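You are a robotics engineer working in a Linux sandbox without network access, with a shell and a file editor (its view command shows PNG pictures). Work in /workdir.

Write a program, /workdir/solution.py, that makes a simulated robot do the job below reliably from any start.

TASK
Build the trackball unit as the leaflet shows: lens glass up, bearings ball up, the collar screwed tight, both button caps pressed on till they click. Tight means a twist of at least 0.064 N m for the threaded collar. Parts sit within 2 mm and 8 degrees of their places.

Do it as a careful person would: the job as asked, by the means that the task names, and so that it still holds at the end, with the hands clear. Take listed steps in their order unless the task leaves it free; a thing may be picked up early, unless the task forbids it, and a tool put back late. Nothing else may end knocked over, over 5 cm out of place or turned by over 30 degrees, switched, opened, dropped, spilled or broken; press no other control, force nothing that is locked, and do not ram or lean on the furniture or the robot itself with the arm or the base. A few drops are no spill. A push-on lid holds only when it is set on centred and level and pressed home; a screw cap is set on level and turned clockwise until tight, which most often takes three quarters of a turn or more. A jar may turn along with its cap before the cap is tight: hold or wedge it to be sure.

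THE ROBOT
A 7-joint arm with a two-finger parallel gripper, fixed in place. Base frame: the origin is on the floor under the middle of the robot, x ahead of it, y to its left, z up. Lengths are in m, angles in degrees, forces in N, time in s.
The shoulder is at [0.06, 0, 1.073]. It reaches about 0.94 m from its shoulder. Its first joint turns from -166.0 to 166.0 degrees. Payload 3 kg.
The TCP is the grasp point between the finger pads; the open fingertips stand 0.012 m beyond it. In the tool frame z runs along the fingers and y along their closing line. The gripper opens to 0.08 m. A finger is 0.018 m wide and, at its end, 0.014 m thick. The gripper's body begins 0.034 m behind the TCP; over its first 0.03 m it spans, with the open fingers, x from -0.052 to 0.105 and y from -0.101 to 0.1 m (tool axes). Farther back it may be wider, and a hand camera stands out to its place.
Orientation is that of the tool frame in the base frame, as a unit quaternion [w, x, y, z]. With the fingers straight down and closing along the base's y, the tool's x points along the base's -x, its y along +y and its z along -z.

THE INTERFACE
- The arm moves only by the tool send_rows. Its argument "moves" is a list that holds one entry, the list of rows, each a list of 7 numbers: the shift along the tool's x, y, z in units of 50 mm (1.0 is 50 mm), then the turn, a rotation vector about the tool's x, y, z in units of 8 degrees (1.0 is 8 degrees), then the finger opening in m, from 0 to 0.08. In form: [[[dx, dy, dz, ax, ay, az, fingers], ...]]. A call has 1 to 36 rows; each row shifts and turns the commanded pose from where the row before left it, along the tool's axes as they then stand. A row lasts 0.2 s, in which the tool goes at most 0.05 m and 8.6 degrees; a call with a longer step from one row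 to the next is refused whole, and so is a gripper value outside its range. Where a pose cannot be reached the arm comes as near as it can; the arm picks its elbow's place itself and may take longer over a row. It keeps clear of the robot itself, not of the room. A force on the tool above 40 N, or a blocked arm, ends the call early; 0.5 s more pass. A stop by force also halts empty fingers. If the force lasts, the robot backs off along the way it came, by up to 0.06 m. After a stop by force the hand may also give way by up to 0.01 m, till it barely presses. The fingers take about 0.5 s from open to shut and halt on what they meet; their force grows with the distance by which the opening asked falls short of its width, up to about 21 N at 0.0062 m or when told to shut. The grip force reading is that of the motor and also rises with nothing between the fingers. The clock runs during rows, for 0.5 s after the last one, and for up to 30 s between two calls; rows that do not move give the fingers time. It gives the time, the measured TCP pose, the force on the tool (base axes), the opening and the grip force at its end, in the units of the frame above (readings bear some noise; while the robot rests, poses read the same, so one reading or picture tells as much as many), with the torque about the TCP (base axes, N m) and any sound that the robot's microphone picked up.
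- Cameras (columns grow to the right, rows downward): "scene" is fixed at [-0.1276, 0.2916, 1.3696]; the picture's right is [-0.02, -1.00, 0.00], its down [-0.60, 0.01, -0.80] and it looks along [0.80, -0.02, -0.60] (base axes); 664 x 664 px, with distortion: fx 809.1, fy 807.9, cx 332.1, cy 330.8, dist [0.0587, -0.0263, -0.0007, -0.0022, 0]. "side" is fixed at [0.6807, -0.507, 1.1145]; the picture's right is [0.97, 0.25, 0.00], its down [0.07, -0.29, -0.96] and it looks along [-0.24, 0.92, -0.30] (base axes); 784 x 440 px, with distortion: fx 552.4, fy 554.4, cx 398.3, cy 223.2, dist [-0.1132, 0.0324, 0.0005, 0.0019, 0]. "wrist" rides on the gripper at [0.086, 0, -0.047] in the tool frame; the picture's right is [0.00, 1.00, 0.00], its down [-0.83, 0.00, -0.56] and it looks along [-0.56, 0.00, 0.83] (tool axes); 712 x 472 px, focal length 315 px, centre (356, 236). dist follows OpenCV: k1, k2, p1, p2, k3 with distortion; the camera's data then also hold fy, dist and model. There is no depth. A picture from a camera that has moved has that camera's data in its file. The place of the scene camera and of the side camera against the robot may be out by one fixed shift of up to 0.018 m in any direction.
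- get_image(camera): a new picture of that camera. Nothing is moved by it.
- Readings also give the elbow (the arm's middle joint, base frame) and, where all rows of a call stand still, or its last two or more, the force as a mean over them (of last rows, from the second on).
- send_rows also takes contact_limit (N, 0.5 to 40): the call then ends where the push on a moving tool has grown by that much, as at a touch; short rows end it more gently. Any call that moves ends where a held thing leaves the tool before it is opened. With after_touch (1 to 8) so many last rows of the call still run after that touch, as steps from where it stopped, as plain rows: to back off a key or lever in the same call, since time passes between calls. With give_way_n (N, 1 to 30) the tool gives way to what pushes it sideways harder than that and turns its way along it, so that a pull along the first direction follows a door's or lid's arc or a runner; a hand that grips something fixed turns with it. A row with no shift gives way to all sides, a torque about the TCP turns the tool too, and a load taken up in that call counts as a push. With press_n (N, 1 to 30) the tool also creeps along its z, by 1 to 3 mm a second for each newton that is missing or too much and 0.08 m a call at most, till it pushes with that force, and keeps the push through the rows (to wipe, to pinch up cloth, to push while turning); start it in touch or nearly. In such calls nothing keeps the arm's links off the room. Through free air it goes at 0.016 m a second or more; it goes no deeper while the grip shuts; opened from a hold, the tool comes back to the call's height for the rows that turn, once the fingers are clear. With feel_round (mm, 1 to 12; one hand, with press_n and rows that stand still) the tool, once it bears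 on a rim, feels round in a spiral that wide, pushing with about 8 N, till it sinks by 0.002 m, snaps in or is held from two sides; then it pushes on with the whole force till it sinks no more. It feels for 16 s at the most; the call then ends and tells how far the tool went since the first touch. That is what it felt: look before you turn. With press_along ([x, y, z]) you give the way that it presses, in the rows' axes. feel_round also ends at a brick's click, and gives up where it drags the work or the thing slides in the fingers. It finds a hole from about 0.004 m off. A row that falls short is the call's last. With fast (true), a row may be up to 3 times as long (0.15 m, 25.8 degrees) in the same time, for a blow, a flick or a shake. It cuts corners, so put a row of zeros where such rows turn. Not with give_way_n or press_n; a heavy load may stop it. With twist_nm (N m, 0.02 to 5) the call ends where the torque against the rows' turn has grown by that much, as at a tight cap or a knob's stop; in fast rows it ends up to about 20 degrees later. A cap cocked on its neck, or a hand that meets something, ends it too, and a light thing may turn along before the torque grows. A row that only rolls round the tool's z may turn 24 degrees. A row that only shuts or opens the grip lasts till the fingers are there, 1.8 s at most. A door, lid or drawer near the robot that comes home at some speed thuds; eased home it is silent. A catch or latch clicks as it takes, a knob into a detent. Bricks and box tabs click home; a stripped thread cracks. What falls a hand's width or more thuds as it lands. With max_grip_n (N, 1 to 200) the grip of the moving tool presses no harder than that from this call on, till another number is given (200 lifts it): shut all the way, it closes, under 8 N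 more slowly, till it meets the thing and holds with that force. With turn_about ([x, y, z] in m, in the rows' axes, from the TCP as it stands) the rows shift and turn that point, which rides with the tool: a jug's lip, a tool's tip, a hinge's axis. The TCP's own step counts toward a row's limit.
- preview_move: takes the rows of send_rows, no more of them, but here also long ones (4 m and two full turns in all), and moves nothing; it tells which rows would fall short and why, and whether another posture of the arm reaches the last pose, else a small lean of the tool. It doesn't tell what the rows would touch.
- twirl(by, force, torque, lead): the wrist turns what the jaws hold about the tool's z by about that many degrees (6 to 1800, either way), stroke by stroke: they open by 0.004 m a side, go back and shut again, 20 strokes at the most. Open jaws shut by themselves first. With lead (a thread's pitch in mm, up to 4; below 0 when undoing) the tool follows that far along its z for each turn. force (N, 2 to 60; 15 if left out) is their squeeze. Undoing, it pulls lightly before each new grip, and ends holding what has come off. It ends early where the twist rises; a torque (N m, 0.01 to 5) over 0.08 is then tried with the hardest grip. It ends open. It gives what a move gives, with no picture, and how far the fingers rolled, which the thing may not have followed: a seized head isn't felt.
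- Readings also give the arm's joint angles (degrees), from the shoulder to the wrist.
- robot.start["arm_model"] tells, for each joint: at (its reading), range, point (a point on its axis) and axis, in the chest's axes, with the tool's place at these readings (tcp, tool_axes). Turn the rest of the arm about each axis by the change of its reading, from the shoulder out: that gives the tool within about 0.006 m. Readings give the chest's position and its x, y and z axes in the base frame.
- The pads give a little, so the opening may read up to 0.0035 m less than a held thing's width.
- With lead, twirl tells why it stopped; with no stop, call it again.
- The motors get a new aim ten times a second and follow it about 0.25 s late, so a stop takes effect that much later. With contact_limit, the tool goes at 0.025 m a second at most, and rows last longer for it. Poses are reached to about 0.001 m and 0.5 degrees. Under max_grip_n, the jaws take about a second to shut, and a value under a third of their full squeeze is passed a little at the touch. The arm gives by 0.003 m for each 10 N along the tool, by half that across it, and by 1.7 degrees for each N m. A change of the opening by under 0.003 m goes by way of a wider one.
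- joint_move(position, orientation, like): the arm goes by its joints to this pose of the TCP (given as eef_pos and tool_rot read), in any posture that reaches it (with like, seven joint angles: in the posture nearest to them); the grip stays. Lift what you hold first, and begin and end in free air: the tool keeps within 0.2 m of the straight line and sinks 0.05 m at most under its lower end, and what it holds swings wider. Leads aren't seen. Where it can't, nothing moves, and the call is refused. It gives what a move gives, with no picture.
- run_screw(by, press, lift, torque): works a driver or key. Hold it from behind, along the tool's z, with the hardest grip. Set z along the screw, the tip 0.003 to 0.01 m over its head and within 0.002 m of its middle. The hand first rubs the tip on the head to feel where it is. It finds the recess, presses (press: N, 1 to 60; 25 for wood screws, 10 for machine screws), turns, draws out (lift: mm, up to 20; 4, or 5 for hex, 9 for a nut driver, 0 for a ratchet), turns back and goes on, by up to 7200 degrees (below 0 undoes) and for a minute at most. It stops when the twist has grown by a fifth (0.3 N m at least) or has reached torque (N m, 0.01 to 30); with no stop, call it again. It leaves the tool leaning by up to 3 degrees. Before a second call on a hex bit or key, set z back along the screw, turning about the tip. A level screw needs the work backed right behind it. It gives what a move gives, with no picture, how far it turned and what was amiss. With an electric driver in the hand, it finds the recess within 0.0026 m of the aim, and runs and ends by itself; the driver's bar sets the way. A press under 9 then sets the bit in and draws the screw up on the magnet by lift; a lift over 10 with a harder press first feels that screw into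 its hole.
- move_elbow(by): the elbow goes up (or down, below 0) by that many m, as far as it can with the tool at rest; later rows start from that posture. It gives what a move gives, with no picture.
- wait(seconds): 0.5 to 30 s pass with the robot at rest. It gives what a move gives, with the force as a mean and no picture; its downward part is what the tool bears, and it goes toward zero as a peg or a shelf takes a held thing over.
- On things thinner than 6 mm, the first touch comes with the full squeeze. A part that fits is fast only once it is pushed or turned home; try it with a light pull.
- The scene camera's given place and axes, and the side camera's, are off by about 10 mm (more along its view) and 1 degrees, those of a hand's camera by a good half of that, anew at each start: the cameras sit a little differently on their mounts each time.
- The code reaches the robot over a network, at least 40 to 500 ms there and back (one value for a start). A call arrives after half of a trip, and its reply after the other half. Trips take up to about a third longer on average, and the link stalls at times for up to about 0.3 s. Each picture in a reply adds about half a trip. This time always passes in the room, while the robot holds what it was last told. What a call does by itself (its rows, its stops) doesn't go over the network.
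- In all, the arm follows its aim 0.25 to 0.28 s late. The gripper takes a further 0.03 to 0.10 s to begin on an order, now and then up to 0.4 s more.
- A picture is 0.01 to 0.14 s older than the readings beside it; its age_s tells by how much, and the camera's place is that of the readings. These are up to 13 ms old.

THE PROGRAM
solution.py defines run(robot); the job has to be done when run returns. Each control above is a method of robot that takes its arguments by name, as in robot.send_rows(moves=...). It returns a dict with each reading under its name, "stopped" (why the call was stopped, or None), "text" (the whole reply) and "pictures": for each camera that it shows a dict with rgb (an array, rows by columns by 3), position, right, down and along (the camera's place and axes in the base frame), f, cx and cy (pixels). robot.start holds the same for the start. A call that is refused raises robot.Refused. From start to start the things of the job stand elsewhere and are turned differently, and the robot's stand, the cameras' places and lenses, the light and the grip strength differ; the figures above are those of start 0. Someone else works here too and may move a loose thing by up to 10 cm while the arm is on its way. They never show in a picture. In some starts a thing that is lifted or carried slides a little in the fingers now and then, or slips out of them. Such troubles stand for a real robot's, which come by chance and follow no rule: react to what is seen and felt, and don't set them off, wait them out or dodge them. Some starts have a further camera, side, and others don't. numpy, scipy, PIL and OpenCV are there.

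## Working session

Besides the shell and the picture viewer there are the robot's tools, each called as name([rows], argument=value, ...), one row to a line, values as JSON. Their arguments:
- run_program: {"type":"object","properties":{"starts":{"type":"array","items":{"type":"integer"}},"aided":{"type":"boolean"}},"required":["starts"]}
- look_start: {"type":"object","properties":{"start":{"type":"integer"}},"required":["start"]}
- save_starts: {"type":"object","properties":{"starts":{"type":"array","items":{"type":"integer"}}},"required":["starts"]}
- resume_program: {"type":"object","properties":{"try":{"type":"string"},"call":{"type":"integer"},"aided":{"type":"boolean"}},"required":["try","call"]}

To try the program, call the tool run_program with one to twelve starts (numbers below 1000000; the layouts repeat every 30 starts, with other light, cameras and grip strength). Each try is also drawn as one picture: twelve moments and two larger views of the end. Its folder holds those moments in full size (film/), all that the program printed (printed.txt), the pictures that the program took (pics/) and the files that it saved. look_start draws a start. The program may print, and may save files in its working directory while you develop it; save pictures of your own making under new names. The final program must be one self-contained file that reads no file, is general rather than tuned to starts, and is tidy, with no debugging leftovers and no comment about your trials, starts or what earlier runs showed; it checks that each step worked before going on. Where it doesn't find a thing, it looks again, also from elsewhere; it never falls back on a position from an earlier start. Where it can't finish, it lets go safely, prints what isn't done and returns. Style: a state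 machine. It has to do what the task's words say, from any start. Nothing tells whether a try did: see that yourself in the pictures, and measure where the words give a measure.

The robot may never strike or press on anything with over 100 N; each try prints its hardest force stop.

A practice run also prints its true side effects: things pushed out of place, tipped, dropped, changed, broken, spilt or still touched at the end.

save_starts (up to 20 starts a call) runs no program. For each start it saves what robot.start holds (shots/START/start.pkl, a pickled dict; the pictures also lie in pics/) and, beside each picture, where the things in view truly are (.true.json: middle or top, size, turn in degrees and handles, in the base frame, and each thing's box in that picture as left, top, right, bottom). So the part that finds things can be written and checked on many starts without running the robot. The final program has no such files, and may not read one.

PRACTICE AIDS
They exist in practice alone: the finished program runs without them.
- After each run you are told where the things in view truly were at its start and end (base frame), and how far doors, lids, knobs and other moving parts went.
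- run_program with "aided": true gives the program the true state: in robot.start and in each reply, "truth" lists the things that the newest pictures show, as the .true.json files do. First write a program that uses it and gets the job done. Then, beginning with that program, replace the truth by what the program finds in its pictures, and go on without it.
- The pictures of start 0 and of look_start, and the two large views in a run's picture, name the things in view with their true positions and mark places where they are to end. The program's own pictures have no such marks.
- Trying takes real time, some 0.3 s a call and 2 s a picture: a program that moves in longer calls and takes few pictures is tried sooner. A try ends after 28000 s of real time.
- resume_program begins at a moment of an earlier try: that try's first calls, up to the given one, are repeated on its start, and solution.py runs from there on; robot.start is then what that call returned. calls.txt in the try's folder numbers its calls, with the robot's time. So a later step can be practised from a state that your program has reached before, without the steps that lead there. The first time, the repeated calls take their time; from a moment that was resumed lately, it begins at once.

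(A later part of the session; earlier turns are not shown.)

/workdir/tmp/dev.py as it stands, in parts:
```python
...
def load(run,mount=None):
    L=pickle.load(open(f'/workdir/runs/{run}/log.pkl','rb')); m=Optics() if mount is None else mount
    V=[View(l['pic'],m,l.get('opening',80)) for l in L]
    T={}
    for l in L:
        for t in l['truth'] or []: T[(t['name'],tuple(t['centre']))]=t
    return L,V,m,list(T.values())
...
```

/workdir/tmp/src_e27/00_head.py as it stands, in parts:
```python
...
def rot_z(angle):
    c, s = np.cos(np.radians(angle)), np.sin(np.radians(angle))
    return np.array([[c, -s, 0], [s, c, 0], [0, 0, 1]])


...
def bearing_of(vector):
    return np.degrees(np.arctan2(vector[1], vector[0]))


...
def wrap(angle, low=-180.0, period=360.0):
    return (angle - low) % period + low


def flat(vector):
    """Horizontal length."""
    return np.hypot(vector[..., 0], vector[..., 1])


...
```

```bash
cd /workdir && grep "tighten" runs/038_start144/calls.log | tail -30 | cut -c1-150; echo; grep "tighten" runs/038_start134/calls.log | tail -12 | cut -c1-150; cat > tmp/t52.py <<'EOF'
# t52.py RUN...: true tilt of the bearings over time
exec(open('/workdir/tmp/dev.py').read())
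for d in sorted(sum((glob.glob(f'/workdir/runs/{a}*') for a in sys.argv[1:]),[])):
    try: L=pickle.load(open(d+'/log.pkl','rb'))['pics']
    except Exception: continue
    out=[];prev=None
    for l in L:
        T=l['truth'] or []; F=[t for t in T if t['name']=='weighted foot']
        if not F: continue
        c=np.array(F[0]['centre'])*1000; R=rot_z(F[0]['yaw']); row={}
        for t in T:
            p=(np.array(t['centre'])*1000-c)@R
            if 'bearing unit' in t['name'] and flat(p)<25 and p[2]+c[2]<786: row[int(wrap(bearing_of(p),0)//60)]=t['tilt']
        if len(row)==3 and l['tag'].startswith('release'):
            out.append(l['tag'].split(':')[1][-2:]+':'+','.join(str(row[k]) for k in sorted(row)))
    print(d[14:],' '.join(out))
EOF
python3 tmp/t52.py 02 03
```

```text
336 tighten:collar7 4 {} 629.7 [658.5, 432.9, 792.2] [-0.3, -0.5, 0.1] [-0.02, -0.02, 0.01] 0.0643 0.1 j [35, -38, 56] ['mean force: [-0.14, 0.21, 0.2
337 tighten:collar7 4 {} 631.1 [659.0, 431.9, 791.3] [-0.4, -0.8, -0.4] [0.02, -0.02, 0.0] 0.0643 0.1 j [35, -38, 56] ['mean force: [0.39, -0.16, 0.08
338 tighten:collar7 4 {} 632.5 [657.9, 431.8, 790.8] [0.2, -0.1, 0.9] [0.01, -0.01, 0.04] 0.0643 0.1 j [35, -38, 56] ['mean force: [-0.35, -0.26, -0.3
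339 tighten:collar7 4 {} 634.0 [658.0, 431.8, 791.4] [0.3, -0.1, 0.6] [0.02, 0.02, -0.02] 0.0643 0.1 j [35, -38, 56] ['mean force: [0.04, -0.11, -0.23
340 tighten:collar7 1 {} 635.6 [658.1, 431.8, 791.5] [0.3, -0.2, 0.7] [0.01, 0.03, -0.02] 0.0532 12.8 j [35, -38, 56] ['mean force: [-0.05, 0.03, 0.15
341 tighten:collar7 25 {'press_n': 3, 'twist_nm': 0.07} 639.6 [658.8, 432.6, 790.4] [-1.5, 0.6, 0.9] [0.03, 0.07, 0.08] 0.0529 11.6 j [5, -5, 50] ['st
342 tighten:collar7 1 {} 640.5 [658.9, 432.6, 790.4] [0.4, 0.1, -1.1] [-0.01, -0.03, 0.12] 0.0529 11.9 j [5, -5, 50] []
343 tighten:collar7 1 {} 642.1 [658.8, 432.6, 790.4] [0.0, 0.7, -0.8] [0.02, -0.02, 0.07] 0.0529 11.2 j [5, -5, 50] []
344 tighten:collar7 1 {} 643.7 [658.8, 432.6, 790.4] [0.4, 0.6, 0.3] [-0.02, -0.03, 0.08] 0.0529 11.4 j [4, -4, 50] []
345 tighten:collar7 1 {} 644.5 [658.9, 432.6, 790.4] [0.9, -0.6, -1.1] [-0.01, -0.09, 0.04] 0.0529 11.6 j [4, -4, 50] []
346 tighten:collar7 1 {} 645.4 [658.8, 432.5, 790.5] [0.5, 0.0, -1.9] [0.0, -0.04, -0.06] 0.0529 11.4 j [4, -4, 50] []
347 tighten:collar7 1 {} 646.2 [659.0, 432.6, 790.5] [1.4, -0.3, -0.3] [0.0, -0.01, 0.04] 0.0529 12.4 j [4, -4, 50] []
348 tighten:collar7 1 {} 647.0 [659.0, 432.6, 790.5] [0.9, -0.3, -0.1] [0.03, -0.04, 0.08] 0.0529 12.5 j [3, -3, 50] []
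349 tighten:collar7 1 {} 647.9 [658.6, 433.5, 790.5] [0.6, -0.7, -2.1] [0.02, 0.01, -0.01] 0.0529 13.3 j [3, -3, 50] []
350 tighten:collar7 1 {} 648.7 [658.8, 432.4, 790.6] [-0.2, 0.7, -3.2] [-0.02, 0.02, 0.02] 0.0529 12.8 j [3, -3, 50] []
351 tighten:collar7 1 {} 649.5 [658.7, 433.2, 790.4] [0.1, 1.0, -0.8] [-0.02, -0.02, -0.02] 0.0529 13.1 j [2, -3, 50] []
352 tighten:collar7 1 {} 650.4 [658.9, 433.1, 790.4] [-0.4, -0.5, -1.0] [0.0, -0.02, 0.03] 0.0529 12.3 j [2, -2, 50] []
353 tighten:collar7 1 {} 651.2 [658.8, 432.9, 790.6] [1.7, 0.4, -2.0] [-0.02, 0.0, 0.01] 0.0529 12.7 j [2, -2, 49] []
354 tighten:collar7 1 {} 652.0 [658.4, 433.2, 790.6] [-1.2, 0.6, -0.2] [-0.01, 0.0, 0.09] 0.0529 13.1 j [2, -2, 49] []
355 tighten:collar7 1 {} 652.9 [658.7, 433.3, 790.6] [0.9, -0.5, 0.8] [-0.05, 0.01, 0.02] 0.0529 12.7 j [2, -1, 50] []
356 tighten:collar7 1 {} 653.7 [658.6, 433.2, 790.6] [-0.8, -0.2, -2.3] [-0.04, 0.02, 0.05] 0.0529 13.1 j [1, -1, 50] []
357 tighten:collar7 1 {} 654.5 [658.9, 433.1, 790.6] [0.8, 0.0, -0.4] [-0.02, -0.03, 0.08] 0.0529 13.0 j [1, -1, 50] []
358 tighten:collar7 1 {} 655.4 [659.0, 433.0, 790.6] [1.5, -1.0, 1.1] [-0.03, -0.05, 0.09] 0.0529 12.4 j [1, 0, 50] []
359 tighten:collar7 1 {} 656.2 [659.0, 433.0, 790.6] [-0.3, 0.3, -0.2] [-0.02, 0.0, 0.06] 0.0529 12.6 j [0, 0, 50] []
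360 tighten:collar7 1 {} 657.0 [658.9, 433.1, 790.7] [-0.6, 0.0, -2.3] [0.02, -0.01, -0.04] 0.0529 13.0 j [0, 0, 50] []
361 tighten:collar7 1 {} 657.9 [658.9, 433.1, 790.7] [0.4, -0.6, -1.1] [0.01, 0.01, 0.12] 0.0529 12.7 j [0, 0, 50] []
362 tighten:collar7 1 {} 658.7 [658.9, 433.3, 790.7] [-0.3, 0.3, 0.2] [0.03, -0.01, 0.1] 0.0529 13.1 j [0, 0, 50] []
363 tighten:collar7 1 {} 659.5 [658.9, 433.3, 790.8] [-0.2, -0.9, -0.1] [-0.03, 0.01, 0.12] 0.0529 12.5 j [-1, 1, 50] []
364 tighten:collar7 1 {} 661.1 [659.1, 433.3, 790.8] [1.8, 0.9, 0.3] [-0.02, -0.05, 0.13] 0.0529 12.2 j [-1, 1, 50] []
365 tighten:collar7 1 {} 662.0 [659.1, 433.2, 790.8] [1.7, -0.3, -0.3] [0.01, 0.01, 0.21] 0.0529 13.1 j [-1, 1, 50] []

305 tighten:collar7 4 {} 590.0 [783.8, -165.6, 790.8] [-0.6, -0.3, -1.0] [0.01, 0.01, 0.03] 0.0642 0.0 j [30, -32, 54] ['mean force: [0.19, -0.03, -0.
306 tighten:collar7 1 {} 591.6 [783.8, -165.5, 791.0] [0.4, 0.6, 1.3] [0.0, 0.0, -0.01] 0.0534 11.8 j [30, -32, 54] ['mean force: [0.08, 0.16, -0.02]'
307 tighten:collar7 25 {'press_n': 3, 'twist_nm': 0.07} 595.7 [783.7, -165.4, 789.4] [0.2, 2.0, 0.6] [-0.17, -0.05, -0.07] 0.0531 11.6 j [-4, 4, 50] [
308 tighten:collar7 1 {} 596.5 [783.7, -165.4, 789.4] [0.9, 0.4, 0.6] [-0.03, -0.04, 0.11] 0.0531 11.7 j [-4, 5, 50] []
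309 tighten:collar7 1 {} 597.4 [783.7, -165.4, 789.4] [-1.2, 0.5, 0.4] [-0.03, -0.01, 0.04] 0.0531 12.0 j [-4, 5, 50] []
310 tighten:collar7 1 {} 598.1 [783.7, -165.4, 789.3] [0.3, 0.2, -0.5] [0.01, 0.0, 0.08] 0.0531 12.0 j [-5, 5, 50] []
311 tighten:collar7 1 {} 599.0 [783.7, -165.4, 789.3] [0.3, 0.3, 0.4] [0.0, -0.02, 0.06] 0.0531 11.0 j [-5, 6, 50] []
312 tighten:collar7 1 {} 599.8 [783.7, -165.4, 789.3] [-0.7, -0.1, -0.2] [0.0, -0.04, 0.07] 0.0531 11.3 j [-5, 6, 50] []
313 tighten:collar7 1 {} 600.5 [783.7, -165.4, 789.3] [-0.6, 0.0, 1.8] [0.01, -0.01, 0.06] 0.0531 11.7 j [-6, 6, 50] []
314 tighten:collar7 1 {} 601.4 [783.7, -165.4, 789.3] [-0.1, -0.2, 0.5] [-0.01, 0.0, 0.07] 0.0531 12.4 j [-6, 6, 50] []
315 tighten:collar7 1 {} 602.2 [783.7, -165.4, 789.3] [1.1, 0.3, 0.1] [0.03, -0.03, 0.08] 0.0531 11.5 j [-6, 7, 50] []
316 tighten:collar7 1 {} 603.0 [783.4, -165.3, 789.3] [1.8, -2.3, 0.4] [-0.02, 0.0, 0.28] 0.0531 11.6 j [-6, 7, 50] []
020_start62 g5:0,0,0 l6:2,0,2 r7:1,0,1 p8:1,0,1 p9:1,0,1
020_start65 g5:0,0,0 l6:0,2,1 r7:0,1,1 p8:0,1,1 p9:2,1,1
020_start71 g5:0,0,0 l6:3,1,1 r7:2,0,1 p8:2,0,1 p9:2,0,0
021_start61 g5:0,0,0 l6:1,1,2 r7:0,1,1 p8:0,1,1 p9:0,1,1
021_start63 g5:0,0,0 l6:1,3,1 r7:0,1,0 p8:0,0,0 p9:1,0,0
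021_start64 g5:0,0,0 l6:3,1,1 r7:3,1,0 p8:3,1,0 p9:3,1,0
021_start66 
021_start67 g5:0,0,0 l6:0,0,2 r7:0,0,1 p8:2,1,1 p9:2,1,1
021_start68 g5:0,0,0 l6:4,0,0 r7:1,0,0 p8:1,0,0 p9:0,0,0
021_start69 
021_start70 g5:0,0,0 l6:1,2,2 r7:1,2,2 p8:0,2,2 p9:0,2,1
021_start72 g5:0,0,0 l6:2,4,3 r7:0,4,3 p8:0,4,2 p9:1,4,2
021_start73 g5:0,0,0 l6:5,0,0 r7:4,0,0 p8:4,0,0 p9:4,0,0
021_start74 g5:0,0,0 l6:1,2,1 r7:0,2,1 p8:0,1,1 p9:0,1,1
021_start75 
023_start76 g5:0,0,0 l6:5,1,4 r7:5,0,2 p8:5,0,2 p9:2,0,0
023_start77 
023_start78 g5:0,0,0 l6:1,5,4 r7:0,4,4 p8:0,4,4 p9:0,4,4
023_start79 g5:0,0,0 l6:2,1,0 r7:2,0,0 p8:2,0,0 p9:1,0,0
023_start80 g5:0,0,0 l6:1,3,1 r7:1,2,0 p8:2,2,1 p9:1,2,0
023_start81 g5:0,0,0 l6:0,1,2 r7:3,1,1 p8:3,1,1 p9:3,1,1
023_start82 g5:0,0,0 l6:0,2,2 r7:3,0,0 p8:2,0,0 p9:2,0,0
023_start83 g5:0,0,0 l6:4,1,0 r7:3,0,1 p8:4,2,2 p9:4,2,2
023_start84 g5:0,0,0 l6:2,2,1 r7:1,1,1 p8:1,1,0 p9:10,3,7
023_start85 
023_start86 g5:0,0,0 l6:1,2,2 r7:0,1,2 p8:0,1,2 p9:3,2,3
023_start87 g5:0,0,0 l6:6,1,1 r7:2,0,1 p8:2,0,1 p9:2,0,1
027_start88 
028_start88 
028_start89 g5:0,0,0 l6:1,1,1 r7:0,0,0 p8:0,0,0 p9:0,0,0
029_start88 g5:0,0,0 l6:2,2,2 r7:1,1,2 p8:1,1,2 p9:6,3,3
029_start90 
029_start91 
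029_start92 
029_start93 g5:0,0,0 l6:0,1,0 r7:0,0,0
029_start94 
029_start95 
029_start96 g5:0,0,0 l6:3,0,1 r7:0,0,0 p8:0,0,0
029_start97 
029_start98 g5:0,0,0
029_start99 g5:0,0,0 l6:1,1,1 r7:0,0,0 p8:0,0,0 p9:1,1,0
030_start66 g5:0,0,0 l6:4,1,0 r7:2,0,0 p8:2,0,0 p9:2,0,0
030_start69 g5:0,0,0 l6:0,1,1 r7:0,0,0 p8:0,0,0 p9:0,0,0
031_start66 g5:0,0,0 l6:3,2,4 r7:1,2,4 p8:1,2,4 p9:1,2,4
031_start91 g5:0,0,0 l6:3,2,0 r7:0,1,4 p8:0,1,4 p9:7,1,4
032_start74 g5:0,0,0 l6:1,2,2 r7:0,2,1 p8:0,2,1 p9:0,0,0
032_start75 g5:0,0,0 l6:2,2,3 r7:1,2,2 p8:1,2,2 p9:8,9,9
032_start77 g5:0,0,0 l6:2,0,1 r7:1,0,1 p8:1,0,1 p9:2,1,1
032_start85 g5:0,0,0 l6:2,1,1 r7:2,2,0 p8:1,2,0 p9:1,1,0
032_start90 g5:0,0,0 l6:1,2,2 r7:1,2,2 p8:0,1,1 p9:2,1,2
032_start92 g5:0,0,0 l6:1,2,1 r7:1,2,1 p9:1,2,1
032_start93 g5:0,0,0 l6:0,1,1 r7:0,0,0
032_start94 
032_start95 l6:3,1,1 r7:2,1,2 p8:2,2,2 p9:2,2,2
032_start96 g5:0,0,0 l6:1,3,1 r7:6,1,0 p8:5,0,0 p9:6,0,0
032_start97 
032_start98 
033_start97 g5:0,0,0 l6:2,2,2 r7:1,1,2 p8:1,1,1 p9:1,1,1
034_start77 g5:0,0,0 l6:1,1,1 r7:8,0,0 p8:8,1,0 p9:9,2,1
034_start85 g5:0,0,0 l6:1,1,2 r7:8,8,2 p8:8,8,2 p9:8,8,2
034_start90 g5:0,0,0 l6:2,2,1
034_start93 g5:0,0,0 l6:1,0,1 r7:0,0,0 p8:0,0,0 p9:0,0,0
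034_start94 g5:0,0,0 l6:2,1,0 r7:1,1,0 p8:1,1,0 p9:1,1,0
034_start98 g5:0,0,0 l6:1,0,1 r7:2,7,1 p8:2,7,1
035_start98 p9:2,7,1
036_start120 g5:0,0,0 l6:5,0,3 r7:5,1,3 p8:5,1,3 p9:5,1,3
036_start121 g5:0,0,0 l6:2,2,5 r7:1,1,5 p8:1,1,5 p9:0,1,5
037_start122 g5:0,0,0 l6:1,1,1 r7:0,0,0 p8:0,0,0 p9:0,0,0
037_start123 g5:0,0,0 l6:1,1,3 r7:1,0,3 p8:2,0,3 p9:0,0,1
037_start124 g5:0,0,0 l6:2,2,2 r7:1,2,2 p8:1,2,2 p9:1,2,2
037_start125 g5:0,0,0 l6:0,1,1 r7:0,0,0 p8:1,0,0 p9:1,0,0
037_start126 g5:0,0,0 l6:1,0,1 r7:5,0,6 p8:5,0,6 p9:5,0,6
037_start127 g5:0,0,0 l6:4,3,3 r7:3,2,3 p8:3,2,3 p9:2,1,2
037_start128 g5:0,0,0 l6:0,0,0 r7:0,0,0 p8:0,0,0 p9:0,0,0
037_start129 g5:0,0,0 l6:0,1,2 r7:0,1,1 p8:0,0,1 p9:0,0,1
037_start130 g5:0,0,0 l6:0,2,4 r7:0,1,4 p8:1,2,4 p9:2,2,4
037_start131 g5:0,0,0 l6:0,0,0 r7:1,0,0 p8:1,0,0 p9:0,0,0
037_start132 g5:0,0,0 l6:2,4,2 r7:2,4,1 p8:2,4,1 p9:2,4,1
037_start133 g5:0,0,0 l6:1,1,1 r7:1,0,1 p8:0,0,1 p9:1,0,1
038_start134 g5:0,0,0 l6:1,1,1 r7:0,1,1 p8:1,1,1 p9:9,6,11
038_start135 g5:0,0,0 l6:1,0,1 r7:0,0,0 p8:0,0,0 p9:0,0,0
038_start136 g5:0,0,0 l6:1,2,1 r7:0,1,1 p8:0,1,1 p9:0,1,1
038_start138 g5:0,0,0 l6:0,1,1 r7:0,0,1 p8:0,0,1 p9:0,0,1
038_start139 g5:0,0,0 l6:4,1,2 r7:1,0,0 p8:1,0,0 p9:1,0,0
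038_start140 g5:0,0,0 l6:3,2,2 r7:2,3,1 p8:0,2,0 p9:0,1,0
038_start141 g5:0,0,0 l6:2,2,1 r7:1,2,1 p8:1,2,1 p9:1,2,1
038_start142 g5:0,0,0 l6:1,1,1 r7:0,0,0 p8:2,2,0 p9:4,4,3
038_start143 g5:0,0,0 l6:3,7,0 r7:1,6,1 p8:1,6,2 p9:1,6,1
038_start144 g5:0,0,0 l6:0,2,1 r7:4,10,10 p8:4,10,10 p9:4,10,10
038_start145 g5:0,0,0 l6:2,2,2 r7:1,1,1 p8:1,1,1 p9:1,1,1
038_start146 g5:0,0,0 l6:2,2,0 r7:1,0,1 p8:1,0,1 p9:1,0,1
```

```bash
cd /workdir && cat > tmp/t53.py <<'EOF'
# t53.py RUN: true tilt of the bearings at each picture, when it changes
exec(open('/workdir/tmp/dev.py').read())
for a in sys.argv[1:]:
    d=glob.glob(f'/workdir/runs/{a}*')[0]
    L=pickle.load(open(d+'/log.pkl','rb'))['pics']; prev=None; print(d[14:]); pc=0
    for l in L:
        T=l['truth'] or []; F=[t for t in T if t['name']=='weighted foot']
        if not F: continue
        c=np.array(F[0]['centre'])*1000; R=rot_z(F[0]['yaw']); row={}; ball=None
        for t in T:
            p=(np.array(t['centre'])*1000-c)@R
            if 'bearing unit' in t['name'] and flat(p)<25 and p[2]+c[2]<786: row[int(wrap(bearing_of(p),0)//60)]=t['tilt']
            if 'red' in t['name']: ball=(t['centre'][2],t['tilt'],t['yaw'])
        if len(row)==3:
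            r=[row[k] for k in sorted(row)]
            if r!=prev: print('  ',pc,'->',l['call'],l['tag'],r,ball)
            prev=r; pc=l['call']
EOF
python3 tmp/t53.py 038_start134 023_start84 032_start75 031_start91 029_start88 038_start142 038_start144 034_start85 034_start77 037_start126; grep "white cap9" runs/038_start134/calls.log | tail -28 | cut -c1-260
```

```text
038_start134
   0 -> 233 release:bearing5 [0, 0, 0] (0.757, 0, 12.0)
   246 -> 255 release:ball6 [1, 1, 1] (0.802, 1, 14.0)
   268 -> 319 release:collar7 [0, 1, 1] (0.802, 1, 13.0)
   332 -> 343 release:orange cap8 [1, 1, 1] (0.802, 1, 13.0)
   374 -> 385 release:white cap9 [9, 6, 11] (0.801, 11, 10.0)
023_start84
   0 -> 226 release:bearing5 [0, 0, 0] (0.757, 0, 152.0)
   240 -> 249 release:ball6 [2, 2, 1] (0.801, 1, 147.0)
   262 -> 304 release:collar7 [1, 1, 1] (0.801, 1, 147.0)
   318 -> 326 release:orange cap8 [1, 1, 0] (0.802, 1, 147.0)
   345 -> 355 release:white cap9 [10, 3, 7] (0.801, 5, 148.0)
032_start75
   0 -> 365 release:bearing5 [0, 0, 0] (0.757, 0, -174.0)
   399 -> 407 release:ball6 [2, 2, 3] (0.802, 1, -172.0)
   420 -> 474 release:collar7 [1, 2, 2] (0.801, 1, -172.0)
   531 -> 538 release:white cap9 [8, 9, 9] (0.801, 2, -173.0)
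   544 -> 553 examine_foot:white cap9 [8, 9, 8] (0.801, 2, -173.0)
031_start91
   0 -> 397 release:bearing5 [0, 0, 0] (0.757, 0, 104.0)
   440 -> 452 release:ball6 [3, 2, 0] (0.802, 25, 100.0)
   482 -> 534 release:collar7 [0, 1, 4] (0.802, 25, 95.0)
   576 -> 585 release:white cap9 [7, 1, 4] (0.801, 26, 98.0)
   591 -> 600 examine_foot:white cap9 [6, 2, 4] (0.801, 26, 98.0)
029_start88
   0 -> 252 release:bearing5 [0, 0, 0] (0.757, 0, 40.0)
   286 -> 294 release:ball6 [2, 2, 2] (0.802, 12, 35.0)
   330 -> 386 release:collar7 [1, 1, 2] (0.802, 12, 34.0)
   427 -> 439 release:white cap9 [6, 3, 3] (0.801, 14, 34.0)
038_start142
   0 -> 224 release:bearing5 [0, 0, 0] (0.761, 1, -74.0)
   237 -> 245 release:ball6 [1, 1, 1] (0.802, 1, -70.0)
   286 -> 339 release:collar7 [0, 0, 0] (0.802, 0, -70.0)
   353 -> 362 release:orange cap8 [2, 2, 0] (0.801, 1, -70.0)
   375 -> 386 release:white cap9 [4, 4, 3] (0.801, 5, -71.0)
038_start144
   0 -> 263 release:bearing5 [0, 0, 0] (0.757, 0, 152.0)
   276 -> 285 release:ball6 [0, 2, 1] (0.802, 1, 148.0)
   298 -> 368 release:collar7 [4, 10, 10] (0.801, 4, 120.0)
034_start85
   0 -> 521 release:bearing5 [0, 0, 0] (0.761, 1, 111.0)
   534 -> 543 release:ball6 [1, 1, 2] (0.802, 3, 111.0)
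   550 -> 558 examine_foot:collar7 [12, 7, 1] (0.801, 23, 115.0)
   562 -> 599 release:collar7 [8, 8, 2] (0.801, 23, 115.0)
034_start77
   0 -> 418 release:bearing5 [0, 0, 0] (0.761, 0, -33.0)
   453 -> 462 release:ball6 [1, 1, 1] (0.802, 54, -40.0)
   477 -> 529 release:collar7 [8, 0, 0] (0.801, 58, -58.0)
   564 -> 575 release:orange cap8 [8, 1, 0] (0.801, 59, -59.0)
   625 -> 635 release:white cap9 [9, 2, 1] (0.801, 59, -58.0)
037_start126
   0 -> 245 release:bearing5 [0, 0, 0] (0.761, 0, -69.0)
   258 -> 267 release:ball6 [1, 0, 1] (0.802, 1, -67.0)
   280 -> 325 release:collar7 [5, 0, 6] (0.801, 3, -73.0)
370 pick:white cap9 1 {} 713.6 [661.8, -334.6, 769.7] [0.6, -0.4, -0.2] [0.03, 0.02, 0.0] 0.0511 0.1 j [10, -12, 40] []
371 pick:white cap9 7 {'contact_limit': 4} 715.6 [661.9, -334.3, 755.3] [0.5, -1.0, 0.0] [0.01, 0.03, -0.03] 0.0511 0.2 j [10, -12, 39] []
372 pick:white cap9 1 {} 716.8 [661.9, -334.3, 755.4] [-0.1, 0.4, -0.1] [-0.02, 0.0, 0.0] 0.0391 19.2 j [10, -12, 39] ['mean force: [0.0, -0.18, 0.06]']
373 insert:white cap9 23 {} 722.1 [823.4, -192.2, 816.1] [-0.5, 0.2, 0.1] [0.01, 0.04, -0.01] 0.0391 19.0 j [24, -25, 64] ['mean force: [-0.05, -0.03, 0.17]']
375 insert:white cap9 3 {} 723.8 [821.8, -192.9, 782.3] [0.9, -0.5, -0.3] [0.01, 0.0, 0.01] 0.0391 18.8 j [24, -26, 61] ['mean force: [0.19, -0.28, -0.67]']
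376 insert:white cap9 4 {} 725.2 [823.3, -191.2, 779.0] [-0.3, 0.6, 0.0] [-0.02, -0.01, 0.0] 0.0391 19.1 j [23, -26, 61] ['mean force: [0.17, -0.04, -0.54]']
377 insert:white cap9 4 {} 726.6 [822.5, -192.0, 780.4] [0.5, 0.3, 0.1] [-0.01, -0.03, 0.0] 0.0391 18.8 j [23, -26, 61] ['mean force: [0.02, 0.1, -0.37]']
378 insert:white cap9 4 {} 728.0 [823.1, -191.2, 779.6] [0.7, 0.6, -0.3] [-0.01, 0.0, 0.01] 0.0391 19.2 j [23, -26, 61] ['mean force: [0.04, -0.05, -0.17]']
379 insert:white cap9 4 {} 729.4 [823.1, -191.2, 778.7] [0.7, -0.1, -1.1] [0.01, 0.0, -0.03] 0.0391 18.7 j [23, -26, 61] ['mean force: [-0.06, 0.05, -0.32]']
380 insert:white cap9 4 {} 730.8 [823.7, -191.8, 779.5] [-0.5, 0.5, 0.2] [0.0, 0.03, -0.01] 0.0391 19.2 j [23, -26, 61] ['mean force: [0.08, -0.05, -0.19]']
381 insert:white cap9 5 {'contact_limit': 4} 732.0 [823.5, -191.8, 776.6] [-0.4, 0.6, 0.5] [-0.01, -0.01, 0.0] 0.0391 19.2 j [23, -26, 61] ["stopped in row 3: the force on the tool changed by as much as was asked; the commanded pose now lies on the row's line,
382 insert:white cap9 2 {'press_n': 15, 'feel_round': 3} 745.2 [814.4, -198.1, 773.4] [0.1, -0.8, 4.6] [0.02, 0.0, -0.13] 0.0391 19.0 j [23, -25, 59] ['mean force: [-0.2, 0.4, 7.12]', 'the tool went since the first touch: [-0.009, -0.0061, -0.0001]']
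383 release:white cap9 1 {} 746.9 [814.4, -198.0, 773.4] [0.6, 0.5, 0.7] [0.04, 0.0, 0.0] 0.049 0.0 j [23, -25, 59] ['mean force: [0.13, -0.18, 0.44]']
384 release:white cap9 5 {} 748.5 [812.9, -197.0, 790.6] [0.1, 0.0, -0.9] [0.01, -0.01, -0.02] 0.049 0.0 j [23, -25, 59] ['mean force: [0.18, -0.24, 0.08]']
386 examine_foot:white cap9 8 {} 751.3 [792.2, -169.7, 851.4] [0.0, 0.0, -0.3] [-0.04, -0.01, -0.02] 0.049 0.0 j [26, -25, 59] ['mean force: [-0.07, 0.1, 0.18]']
388 examine_foot:white cap9 29 {} 758.1 [775.2, -160.7, 851.8] [0.4, -0.2, 1.5] [0.04, 0.02, -0.03] 0.049 0.0 j [-5, 4, 53] ['mean force: [-0.13, 0.31, 0.07]']
390 examine_foot:white cap9 18 {} 762.8 [789.1, -156.4, 850.3] [0.6, -0.3, 0.4] [0.0, -0.01, 0.01] 0.049 0.0 j [-20, 20, 56] ['mean force: [-0.06, 0.06, 0.14]']
392 press_home:white cap9 36 {} 773.4 [813.1, -197.2, 835.0] [-0.3, 0.3, -0.8] [0.02, -0.04, 0.0] 0.049 0.0 j [22, -22, 63] []
393 press_home:white cap9 2 {} 774.4 [813.4, -197.1, 836.2] [-0.1, -0.2, -0.7] [0.0, -0.01, -0.01] 0.049 0.0 j [22, -22, 63] ['mean force: [-0.39, -0.25, -0.02]']
394 press_home:white cap9 11 {'contact_limit': 6} 777.2 [813.7, -197.2, 792.4] [-0.2, -0.1, 0.5] [0.03, -0.01, -0.01] 0.049 0.0 j [21, -23, 60] ['mean force: [0.12, -0.33, -0.31]']
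395 press_home:white cap9 1 {} 779.8 [813.7, -197.2, 792.5] [0.1, 0.4, -0.4] [-0.02, 0.05, -0.01] 0.0 20.3 j [21, -23, 60] ['mean force: [-0.07, -0.05, 0.18]']
396 press_home:white cap9 7 {'contact_limit': 4} 781.6 [812.6, -197.8, 782.5] [-0.1, -0.4, 0.5] [-0.01, 0.05, -0.02] 0.0 20.1 j [21, -23, 60] ["stopped in row 6: the force on the tool changed by as much as was asked; the commanded pose now lies on the row's li
397 press_home:white cap9 10 {'press_n': 20} 784.2 [812.7, -198.0, 781.0] [-12.0, 2.7, 21.0] [0.06, 0.17, 0.12] 0.0 20.3 j [21, -23, 60] ['mean force: [-10.48, 2.77, 17.88]', 'heard: snap']
398 press_home:white cap9 6 {} 786.0 [813.2, -197.5, 797.0] [-0.6, -0.4, 0.1] [0.01, 0.02, 0.03] 0.0 20.2 j [21, -23, 61] ['mean force: [-0.12, 0.0, 0.04]']
399 press_home:white cap9 1 {} 787.2 [813.3, -197.5, 797.1] [0.4, 0.5, 0.1] [0.0, 0.03, -0.04] 0.0601 0.0 j [21, -23, 61] ['mean force: [0.12, 0.06, -0.01]']
400 examine_foot:white cap9 8 {} 789.5 [784.5, -173.9, 852.4] [0.3, -0.1, 0.8] [0.01, 0.0, -0.03] 0.0601 0.1 j [24, -23, 57] ['mean force: [-0.25, 0.16, 0.3]']
402 examine_foot:white cap9 29 {} 796.4 [768.6, -165.1, 849.2] [0.3, -0.1, -0.1] [0.01, -0.02, -0.01] 0.0601 0.2 j [-7, 7, 52] ['mean force: [0.07, -0.18, -0.1]']
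404 examine_foot:white cap9 18 {} 801.0 [780.7, -159.0, 850.9] [-0.6, 0.6, -0.1] [-0.01, -0.03, 0.0] 0.0601 0.1 j [-23, 21, 56] ['mean force: [-0.08, -0.07, -0.14]']
```

```bash
cd /workdir && for d in runs/02[0139]* runs/03*; do grep -h "cap[89] \(lowered\|press \|pressed\)\|release:.* cap[89] foot" $d/dev.log | sed -e 's/stopped in row.*: it sank.*/S/' -e 's/insert:[a-z]* cap//' -e 's/release:[a-z]* cap. //' | cut -d' ' -f2- | cut -c1-75 | paste - - - | sed "s/^/${d:5:3}_${d:14} /" | tr '\t' '|' ; done | cut -c1-170 | tail -110
```

```text
029_96 press_home:white cap9 pressed True 0.53 [-6.16, -4.61, 18.45]||
029_99 8 lowered 5.24 [-0.12, -0.17, 5.24]|8 press True 6.85 [-0.18, -0.47, 6.84] S|foot [-0.76, 0.03, 0.0] 0.24 0.90
029_99 9 lowered 4.67 [-0.04, 0.11, 4.67]|9 press True 6.16 [0.52, -1.87, 6.17] S|foot [0.41, 1.03, 0.0] 0.35 0.93
030_66 8 lowered 4.79 [0.17, -0.15, 4.79]|8 press True 5.99 [0.06, 0.25, 5.99] S|foot [-0.11, 0.47, 0.0] 0.21 0.86
030_66 9 lowered 1.43 [0.27, -0.31, 1.43]|9 press True 6.04 [0.57, 0.29, 6.02] S|foot [0.06, 0.13, 0.0] 0.02 0.92
030_69 8 lowered 1.38 [-0.82, 0.18, 1.4]|8 press True 6.58 [0.06, -0.12, 6.58] S|foot [0.23, -0.03, 0.0] 0.15 0.82
030_69 9 lowered 4.63 [0.64, -0.29, 4.63]|9 press True 5.73 [0.69, -0.06, 5.73] S|foot [-0.58, -0.33, 0.0] -0.16 0.87
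031_66 8 lowered 5.32 [0.16, -0.11, 5.31]|8 press True 6.42 [0.27, -0.1, 6.41] S|foot [-0.32, 0.51, 0.0] 0.05 0.90
031_66 9 lowered 4.84 [0.16, 0.32, 4.84]|9 press True 6.14 [-0.01, 0.52, 6.15] S|foot [-0.13, -0.12, 0.0] -0.17 0.91
031_91 8 lowered 1.51 [0.25, -0.15, 1.51]|8 press True 6.21 [0.92, 0.38, 6.21] S|foot [-0.53, -0.42, 0.0] -0.07 0.89
031_91 9 lowered 4.78 [-0.0, -0.33, 4.78]|9 press False 4.68 [4.78, -1.08, 4.75] S|foot [-0.66, -4.05, 0.0] 0.32 0.89
031_91 press_home:white cap9 pressed True 1.52 [-6.64, -6.59, 18.23]||
032_74 8 lowered 1.76 [0.36, 0.23, 1.74]|8 press True 6.16 [1.22, -0.46, 6.12] S|foot [-0.93, -0.02, 0.0] 0.16 0.91
032_74 9 lowered 5.44 [-0.16, -0.14, 5.43]|9 press True 6.63 [-0.05, 4.74, 6.63] S|foot [-1.33, -1.1, 0.0] -0.29 0.35
032_75 8 lowered 1.73 [-0.32, 0.54, 1.73]|8 press True 6.13 [0.42, -0.11, 6.12] S|foot [-0.04, 0.01, 0.0] 0.04 0.93
032_75 9 lowered 4.71 [-0.39, -0.45, 4.7]|9 press False 5.10 [0.73, 2.05, 5.12] S|foot [-0.68, -1.85, 0.0] -1.00 0.89
032_75 press_home:white cap9 pressed True 0.12 [-3.95, -3.21, 17.9]||
032_77 8 lowered 5.45 [-0.51, 0.02, 5.46]|8 press True 6.56 [-0.32, -0.08, 6.56] S|foot [0.19, -0.02, 0.0] 0.00 0.91
032_77 9 lowered 4.99 [0.15, -0.46, 4.99]|9 press True 6.19 [0.21, -1.76, 6.2] S|foot [0.3, 0.88, 0.0] 0.66 0.90
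032_85 8 lowered 5.13 [0.12, -0.5, 5.13]|8 press True 6.73 [-0.19, -0.4, 6.73] S|foot [-0.28, 0.32, 0.0] 0.15 0.90
032_85 9 lowered 4.89 [-0.07, 0.23, 4.89]|9 press True 6.39 [0.01, 0.57, 6.39] S|foot [0.52, 0.02, 0.0] -0.15 0.92
032_90 8 lowered 5.07 [-0.42, 0.05, 5.08]|8 press True 6.58 [-1.88, 0.16, 6.6] S|foot [-0.99, 1.15, 0.0] -0.52 0.92
032_90 9 lowered -5.53 [-0.07, 0.55, -5.53]|9 press True 6.47 [0.2, -0.59, 6.48] S|foot [0.04, -0.27, 0.0] 0.26 0.93
032_92 press_home:orange cap8 pressed True 1.39 [-5.72, -5.22, 18.66]|9 lowered 1.30 [-0.17, -0.34, 1.3]|9 press True 7.66 [-2.46, 0.53, 7.53] S
032_92 foot [-0.05, 0.28, 0.0] 0.16 0.94||
032_93 8 lowered 0.18 [0.07, 0.19, 0.18]|8 press False 0.37 [-1.19, -2.68, 0.4] None|8 lowered 0.47 [0.6, -0.2, 0.46]
032_93 8 press False 0.67 [-0.83, -2.83, 0.68] None|8 lowered 0.59 [0.46, -0.7, 0.58]|8 press False 0.88 [1.3, -3.92, 0.87] None
032_93 8 lowered 0.34 [0.87, -0.19, 0.32]|8 press False 0.53 [-0.72, -2.94, 0.55] None|8 lowered 0.24 [0.02, -0.13, 0.24]
032_93 8 press False 0.54 [-0.13, -3.54, 0.55] None|8 lowered 0.34 [0.01, 0.74, 0.34]|8 press False 0.64 [0.75, -2.54, 0.63] None
032_93 8 lowered 0.28 [1.15, -0.03, 0.25]|8 press False 0.57 [1.39, -3.66, 0.55] None|8 lowered 0.15 [-0.05, 0.96, 0.15]
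032_93 8 press False 0.45 [-0.55, -2.47, 0.46] None|8 lowered 0.07 [-0.64, -0.7, 0.09]|8 press False 0.47 [-1.78, -3.23, 0.51] None
032_93 8 lowered 0.19 [-0.17, -0.31, 0.19]|8 press False 0.58 [0.07, -3.58, 0.59] None|8 lowered 0.45 [0.57, 0.09, 0.42]
032_93 8 press False 0.64 [0.16, -3.14, 0.63] None|8 lowered 0.12 [1.16, -0.04, 0.09]|8 press False 0.61 [2.22, -3.59, 0.57] None
032_93 8 lowered 0.09 [0.18, 1.32, 0.09]|8 press False 0.09 [-0.56, -2.14, 0.1] None|8 lowered 0.06 [0.61, -0.32, 0.05]
032_93 8 press False 0.46 [1.21, -3.58, 0.43] None|8 lowered 0.61 [-0.08, -0.19, 0.61]|8 press False 0.51 [-1.47, -2.9, 0.54] None
032_93 8 lowered 0.67 [0.94, -0.68, 0.66]|8 press False 0.67 [-0.47, -3.52, 0.68] None|8 lowered -0.00 [-0.76, 1.01, 0.02]
032_93 8 press False 0.29 [-0.74, -2.65, 0.32] None|8 lowered 0.41 [0.3, 0.53, 0.39]|8 press False 0.30 [0.73, -3.56, 0.28] None
032_93 8 lowered 0.63 [-0.12, 0.02, 0.63]|8 press False 0.62 [-0.13, -3.42, 0.63] None|8 lowered 0.71 [0.21, -0.37, 0.7]
032_93 8 press False 0.81 [-0.04, -3.12, 0.8] None|8 lowered 0.48 [-0.19, 0.56, 0.49]|8 press False 0.58 [-1.85, -2.11, 0.61] None
032_93 8 lowered 0.68 [0.49, -0.19, 0.67]|8 press False 1.17 [-0.1, -2.96, 1.18] None|8 lowered 0.43 [0.36, -0.22, 0.42]
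032_93 8 press False 0.63 [0.15, -3.7, 0.63] None|8 lowered 0.71 [0.04, 0.02, 0.7]|8 press False 1.21 [0.06, -3.42, 1.2] None
032_95 8 lowered 1.74 [-0.76, 0.54, 1.74]|8 press True 6.35 [-0.22, -0.02, 6.33] S|foot [-0.16, -0.23, 0.0] -0.20 0.92
032_95 9 lowered 5.14 [-0.52, 0.04, 5.13]|9 press True 6.64 [-0.05, 0.06, 6.64] S|foot [-0.01, 0.08, 0.0] -0.13 0.91
032_96 8 lowered 5.18 [0.4, -0.22, 5.17]|8 press True 6.78 [-1.33, -0.69, 6.78] S|foot [0.42, 0.47, 0.0] -0.06 0.92
032_96 9 lowered 5.12 [-0.67, -0.46, 5.1]|9 press True 6.62 [-0.09, -0.42, 6.61] S|foot [-0.08, -0.06, 0.0] 0.17 0.88
033_97 8 lowered 4.98 [-0.22, -0.37, 4.99]|8 press True 6.49 [0.02, -0.14, 6.48] S|foot [0.21, -0.13, 0.0] -0.07 0.86
033_97 9 lowered 3.17 [0.55, 0.12, 3.17]|9 press True 5.07 [1.63, -0.18, 5.07] S|foot [-0.13, 0.32, 0.0] 0.01 0.82
034_77 8 lowered 1.38 [-0.28, 0.74, 1.38]|8 press True 6.59 [-0.27, 0.08, 6.58] S|foot [0.07, -0.12, 0.0] 0.19 0.90
034_77 9 lowered 5.01 [-0.22, -0.21, 5.01]|9 press True 6.31 [0.46, -0.19, 6.33] S|foot [-0.17, -0.02, 0.0] -0.15 0.90
034_85 8 lowered 5.65 [-0.13, -0.24, 5.66]|8 press True 7.06 [-0.3, 0.13, 7.06] S|foot [-0.13, 0.01, 0.0] -0.16 0.89
034_85 9 lowered 0.15 [0.34, 0.5, 0.14]|9 press True 5.44 [0.98, -0.12, 5.43] S|foot [0.31, -0.28, 0.0] 0.25 0.93
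034_93 8 lowered 5.42 [0.19, 0.02, 5.42]|8 press True 6.83 [-0.14, 0.06, 6.83] S|foot [0.14, 0.12, 0.0] -0.04 0.91
034_93 9 lowered 1.82 [0.55, -0.38, 1.82]|9 press True 6.22 [0.18, -0.13, 6.22] S|foot [-0.28, 0.05, 0.0] 0.11 0.82
034_94 8 lowered 1.82 [0.14, 0.12, 1.82]|8 press True 6.82 [1.02, 0.84, 6.82] S|foot [0.3, 0.6, 0.0] -0.34 0.83
034_94 9 lowered -0.59 [-0.34, 0.49, -0.59]|9 press False 3.91 [0.47, 0.27, 3.9] S|foot [-0.31, -0.07, 0.0] 0.02 0.87
034_98 8 lowered 1.16 [0.29, 0.23, 1.17]|8 press True 5.58 [0.85, -0.16, 5.57] S|foot [-0.3, -0.12, 0.0] 0.13 0.90
035_98 9 lowered 2.18 [0.15, -0.05, 2.19]|9 press True 7.18 [0.02, 0.16, 7.18] S|foot [-0.06, -0.22, 0.0] -0.03 0.87
036_120 8 lowered 5.04 [-0.29, -0.27, 5.03]|8 press True 6.35 [-0.34, -0.34, 6.34] S|foot [0.43, 0.62, 0.0] -0.16 0.90
036_120 9 lowered 4.99 [0.59, 0.05, 4.97]|9 press True 6.00 [0.7, 0.11, 5.96] S|foot [-0.22, -0.18, 0.0] 0.27 0.92
036_121 8 lowered 1.16 [0.12, 0.2, 1.16]|8 press True 5.87 [1.07, 0.41, 5.84] S|foot [-0.2, -0.27, 0.0] 0.26 0.85
036_121 9 lowered 5.48 [-0.86, 0.0, 5.47]|9 press True 6.89 [-0.82, 0.3, 6.87] S|foot [-0.61, 0.1, 0.0] 0.03 0.87
037_122 8 lowered 1.92 [-0.27, -0.35, 1.92]|8 press True 6.31 [0.17, 0.1, 6.31] S|foot [0.09, -0.49, 0.0] -0.09 0.90
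037_122 9 lowered 4.23 [0.31, -0.61, 4.23]|9 press True 6.14 [-1.56, -0.73, 6.13] S|foot [-0.38, 2.69, 0.0] -0.09 0.93
037_123 8 lowered 1.97 [-0.33, -0.47, 1.97]|8 press True 6.48 [-0.22, -0.18, 6.47] S|foot [-0.0, -0.3, 0.0] -0.07 0.84
037_123 9 lowered 4.86 [0.5, 0.34, 4.87]|9 press True 5.97 [-1.57, 2.65, 5.98] S|foot [1.21, -0.66, 0.0] -0.60 0.62
037_124 8 lowered 1.43 [0.07, 0.23, 1.43]|8 press True 6.13 [0.3, 0.24, 6.13] S|foot [-0.96, -0.2, 0.0] 1.11 0.67
037_124 9 lowered 0.07 [0.22, 0.14, 0.07]|9 press True 5.66 [0.79, 0.49, 5.66] S|foot [-0.15, 0.46, 0.0] -0.02 0.88
037_125 8 lowered 4.69 [-0.03, 0.17, 4.69]|8 press True 5.99 [0.08, 0.14, 5.99] S|foot [0.14, -0.31, 0.0] 0.13 0.86
037_125 9 lowered 4.19 [0.69, -0.16, 4.18]|9 press True 5.49 [0.84, -0.09, 5.48] S|foot [-0.63, -0.07, 0.0] -0.33 0.89
037_126 8 lowered 1.52 [0.47, -0.01, 1.52]|8 press True 6.42 [1.23, 0.22, 6.41] S|foot [-0.4, 0.13, 0.0] 0.25 0.91
037_126 9 lowered 4.96 [0.58, 0.51, 4.96]|9 press False 6.26 [0.89, 0.38, 6.25] S|foot [-0.13, -0.26, 0.0] -0.19 0.89
037_127 8 lowered 1.96 [-0.32, -0.72, 1.96]|8 press True 6.86 [-0.22, -0.05, 6.86] S|foot [-0.13, -0.17, 0.0] -0.02 0.88
037_127 9 lowered 5.30 [0.29, -0.13, 5.3]|9 press True 6.60 [-0.24, -0.32, 6.6] S|foot [-0.82, -0.57, 0.0] 0.12 0.85
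037_128 8 lowered 4.83 [-0.22, 0.1, 4.83]|8 press True 6.43 [-0.29, 0.22, 6.43] S|foot [0.24, -0.06, 0.0] -0.01 0.87
037_128 9 lowered 1.78 [0.09, -0.19, 1.78]|9 press True 6.18 [-0.06, 0.53, 6.18] S|foot [-0.32, -0.04, 0.0] -0.30 0.88
037_129 8 lowered 2.50 [-0.25, 0.15, 2.5]|8 press True 6.51 [-0.41, -0.18, 6.51] S|foot [0.03, -0.33, 0.0] -0.17 0.94
037_129 9 lowered 0.87 [-0.31, -1.04, 0.87]|9 press True 6.17 [0.17, 0.11, 6.17] S|foot [0.4, -0.01, 0.0] -0.05 0.89
037_130 8 lowered 1.76 [0.11, -0.42, 1.76]|8 press True 6.27 [-0.39, 0.3, 6.27] S|foot [0.22, 0.34, 0.0] 0.03 0.82
037_130 9 lowered 0.78 [-0.52, 0.42, 0.79]|9 press True 5.59 [0.38, 0.35, 5.57] S|foot [-0.59, -0.47, 0.0] 0.37 0.77
037_131 8 lowered 5.34 [-0.1, 0.11, 5.33]|8 press True 6.84 [-0.48, -0.03, 6.84] S|foot [-0.11, 0.27, 0.0] -0.04 0.84
037_131 9 lowered 4.64 [-0.16, -0.12, 4.64]|9 press True 5.94 [1.4, 0.86, 5.95] S|foot [-0.18, 0.71, 0.0] 0.18 0.85
037_132 8 lowered 1.65 [-0.39, 0.26, 1.65]|8 press True 6.45 [0.08, -0.26, 6.45] S|foot [-0.24, 0.09, 0.0] 0.03 0.94
037_132 9 lowered 5.07 [0.66, -0.03, 5.07]|9 press True 6.27 [0.37, 0.28, 6.27] S|foot [-0.07, -0.1, 0.0] -0.03 0.88
037_133 8 lowered 4.98 [0.26, -0.1, 4.97]|8 press True 6.39 [-0.0, 0.04, 6.38] S|foot [-0.24, -0.02, 0.0] -0.06 0.88
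037_133 9 lowered 2.08 [0.75, -0.22, 2.07]|9 press True 6.18 [0.43, -0.15, 6.17] S|foot [0.2, -0.15, 0.0] -0.12 0.92
038_134 8 lowered 5.06 [-0.09, 0.19, 5.06]|8 press True 6.26 [0.21, 0.25, 6.26] S|foot [0.03, 0.38, 0.0] 0.06 0.87
038_134 9 lowered 1.60 [0.64, -0.15, 1.61]|9 press False 4.80 [-3.54, 10.11, 4.76] None|foot [0.29, 0.52, 0.0] -0.10 0.27
038_134 press_home:white cap9 pressed True 0.40 [-10.48, 2.77, 17.88]||
038_135 8 lowered 2.19 [-0.02, -0.01, 2.19]|8 press True 6.49 [-0.14, -0.48, 6.49] S|foot [0.04, -0.0, 0.0] -0.08 0.89
038_135 9 lowered 2.28 [0.03, 0.03, 2.28]|9 press True 6.28 [-0.42, -0.15, 6.28] S|foot [-0.11, 0.3, 0.0] 0.00 0.85
038_136 8 lowered 1.14 [-0.49, 0.7, 1.15]|8 press True 6.24 [-0.14, -0.07, 6.24] S|foot [0.18, 0.01, 0.0] -0.02 0.89
038_136 9 lowered 5.11 [0.24, 0.26, 5.11]|9 press True 6.62 [0.2, 0.86, 6.61] S|foot [-0.67, -0.18, 0.0] 0.08 0.84
038_138 8 lowered 5.22 [-0.12, 0.15, 5.22]|8 press True 6.23 [-0.35, 0.35, 6.23] S|foot [-0.8, 0.0, 0.0] 0.35 0.84
038_138 9 lowered 1.50 [0.36, -0.35, 1.5]|9 press True 6.80 [1.31, 0.29, 6.78] S|foot [-0.09, -0.69, 0.0] -0.50 0.60
038_139 8 lowered 2.66 [-0.21, -0.08, 2.66]|8 press True 3.65 [0.08, 0.65, 3.66] S|foot [0.54, 0.23, 0.0] -0.18 0.93
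038_139 9 lowered 5.25 [-0.19, -0.1, 5.25]|9 press True 6.45 [-0.28, -0.37, 6.45] S|foot [-0.68, 0.23, 0.0] 0.08 0.88
038_140 8 lowered 5.36 [0.17, -0.21, 5.35]|8 press True 6.55 [2.55, -2.8, 6.51] S|foot [-2.71, 0.95, 0.0] 1.33 0.89
038_140 9 lowered 5.24 [0.08, -0.11, 5.24]|9 press True 6.64 [-0.57, -1.2, 6.64] S|foot [0.48, 0.77, 0.0] 0.19 0.90
038_141 8 lowered 2.38 [0.75, 0.79, 2.38]|8 press True 6.58 [0.84, 0.58, 6.58] S|foot [-0.56, -0.48, 0.0] 0.09 0.89
038_141 9 lowered 4.57 [0.32, 0.03, 4.57]|9 press True 6.07 [0.33, 0.32, 6.07] S|foot [-0.26, -0.16, 0.0] -0.16 0.81
038_142 8 lowered 5.16 [-0.04, 0.78, 5.17]|8 press False 6.47 [-0.05, 0.34, 6.47] S|foot [-0.26, 0.14, 0.0] -0.02 0.91
038_142 9 lowered 4.64 [0.79, -0.11, 4.65]|9 press False 4.74 [2.05, 2.63, 4.77] S|foot [0.18, -1.56, 0.0] -1.57 0.90
038_143 8 lowered 5.48 [0.27, -0.38, 5.48]|8 press True 6.90 [-0.15, -0.09, 6.89] S|foot [-0.14, 0.02, 0.0] -0.12 0.88
038_143 9 lowered 4.19 [0.64, -0.07, 4.19]|9 press True 5.59 [0.48, -0.35, 5.59] S|foot [-0.19, -0.34, 0.0] 0.25 0.92
038_144 8 lowered 5.06 [0.21, -0.47, 5.06]|8 press True 6.16 [1.4, 2.11, 6.16] S|foot [-1.49, 0.58, 0.0] 1.00 0.89
038_144 9 lowered 4.94 [-0.09, -0.13, 4.94]|9 press True 6.44 [-0.35, -0.31, 6.43] S|foot [-0.07, 0.06, 0.0] -0.04 0.89
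038_145 8 lowered 1.66 [-0.4, -0.88, 1.67]|8 press True 6.56 [-0.47, -0.07, 6.57] S|foot [-0.28, -0.25, 0.0] -0.05 0.88
038_145 9 lowered 1.02 [1.24, -0.21, 1.04]|9 press True 6.51 [0.29, -0.73, 6.52] S|foot [-0.08, -0.15, 0.0] -0.01 0.92
038_146 8 lowered 1.71 [-0.07, 0.53, 1.71]|8 press True 6.31 [-0.03, 0.45, 6.31] S|foot [-0.03, -0.07, 0.0] -0.09 0.88
038_146 9 lowered 1.39 [-0.53, 0.58, 1.39]|9 press True 5.99 [-0.05, 0.09, 5.99] S|foot [0.42, 0.1, 0.0] -0.13 0.80
```

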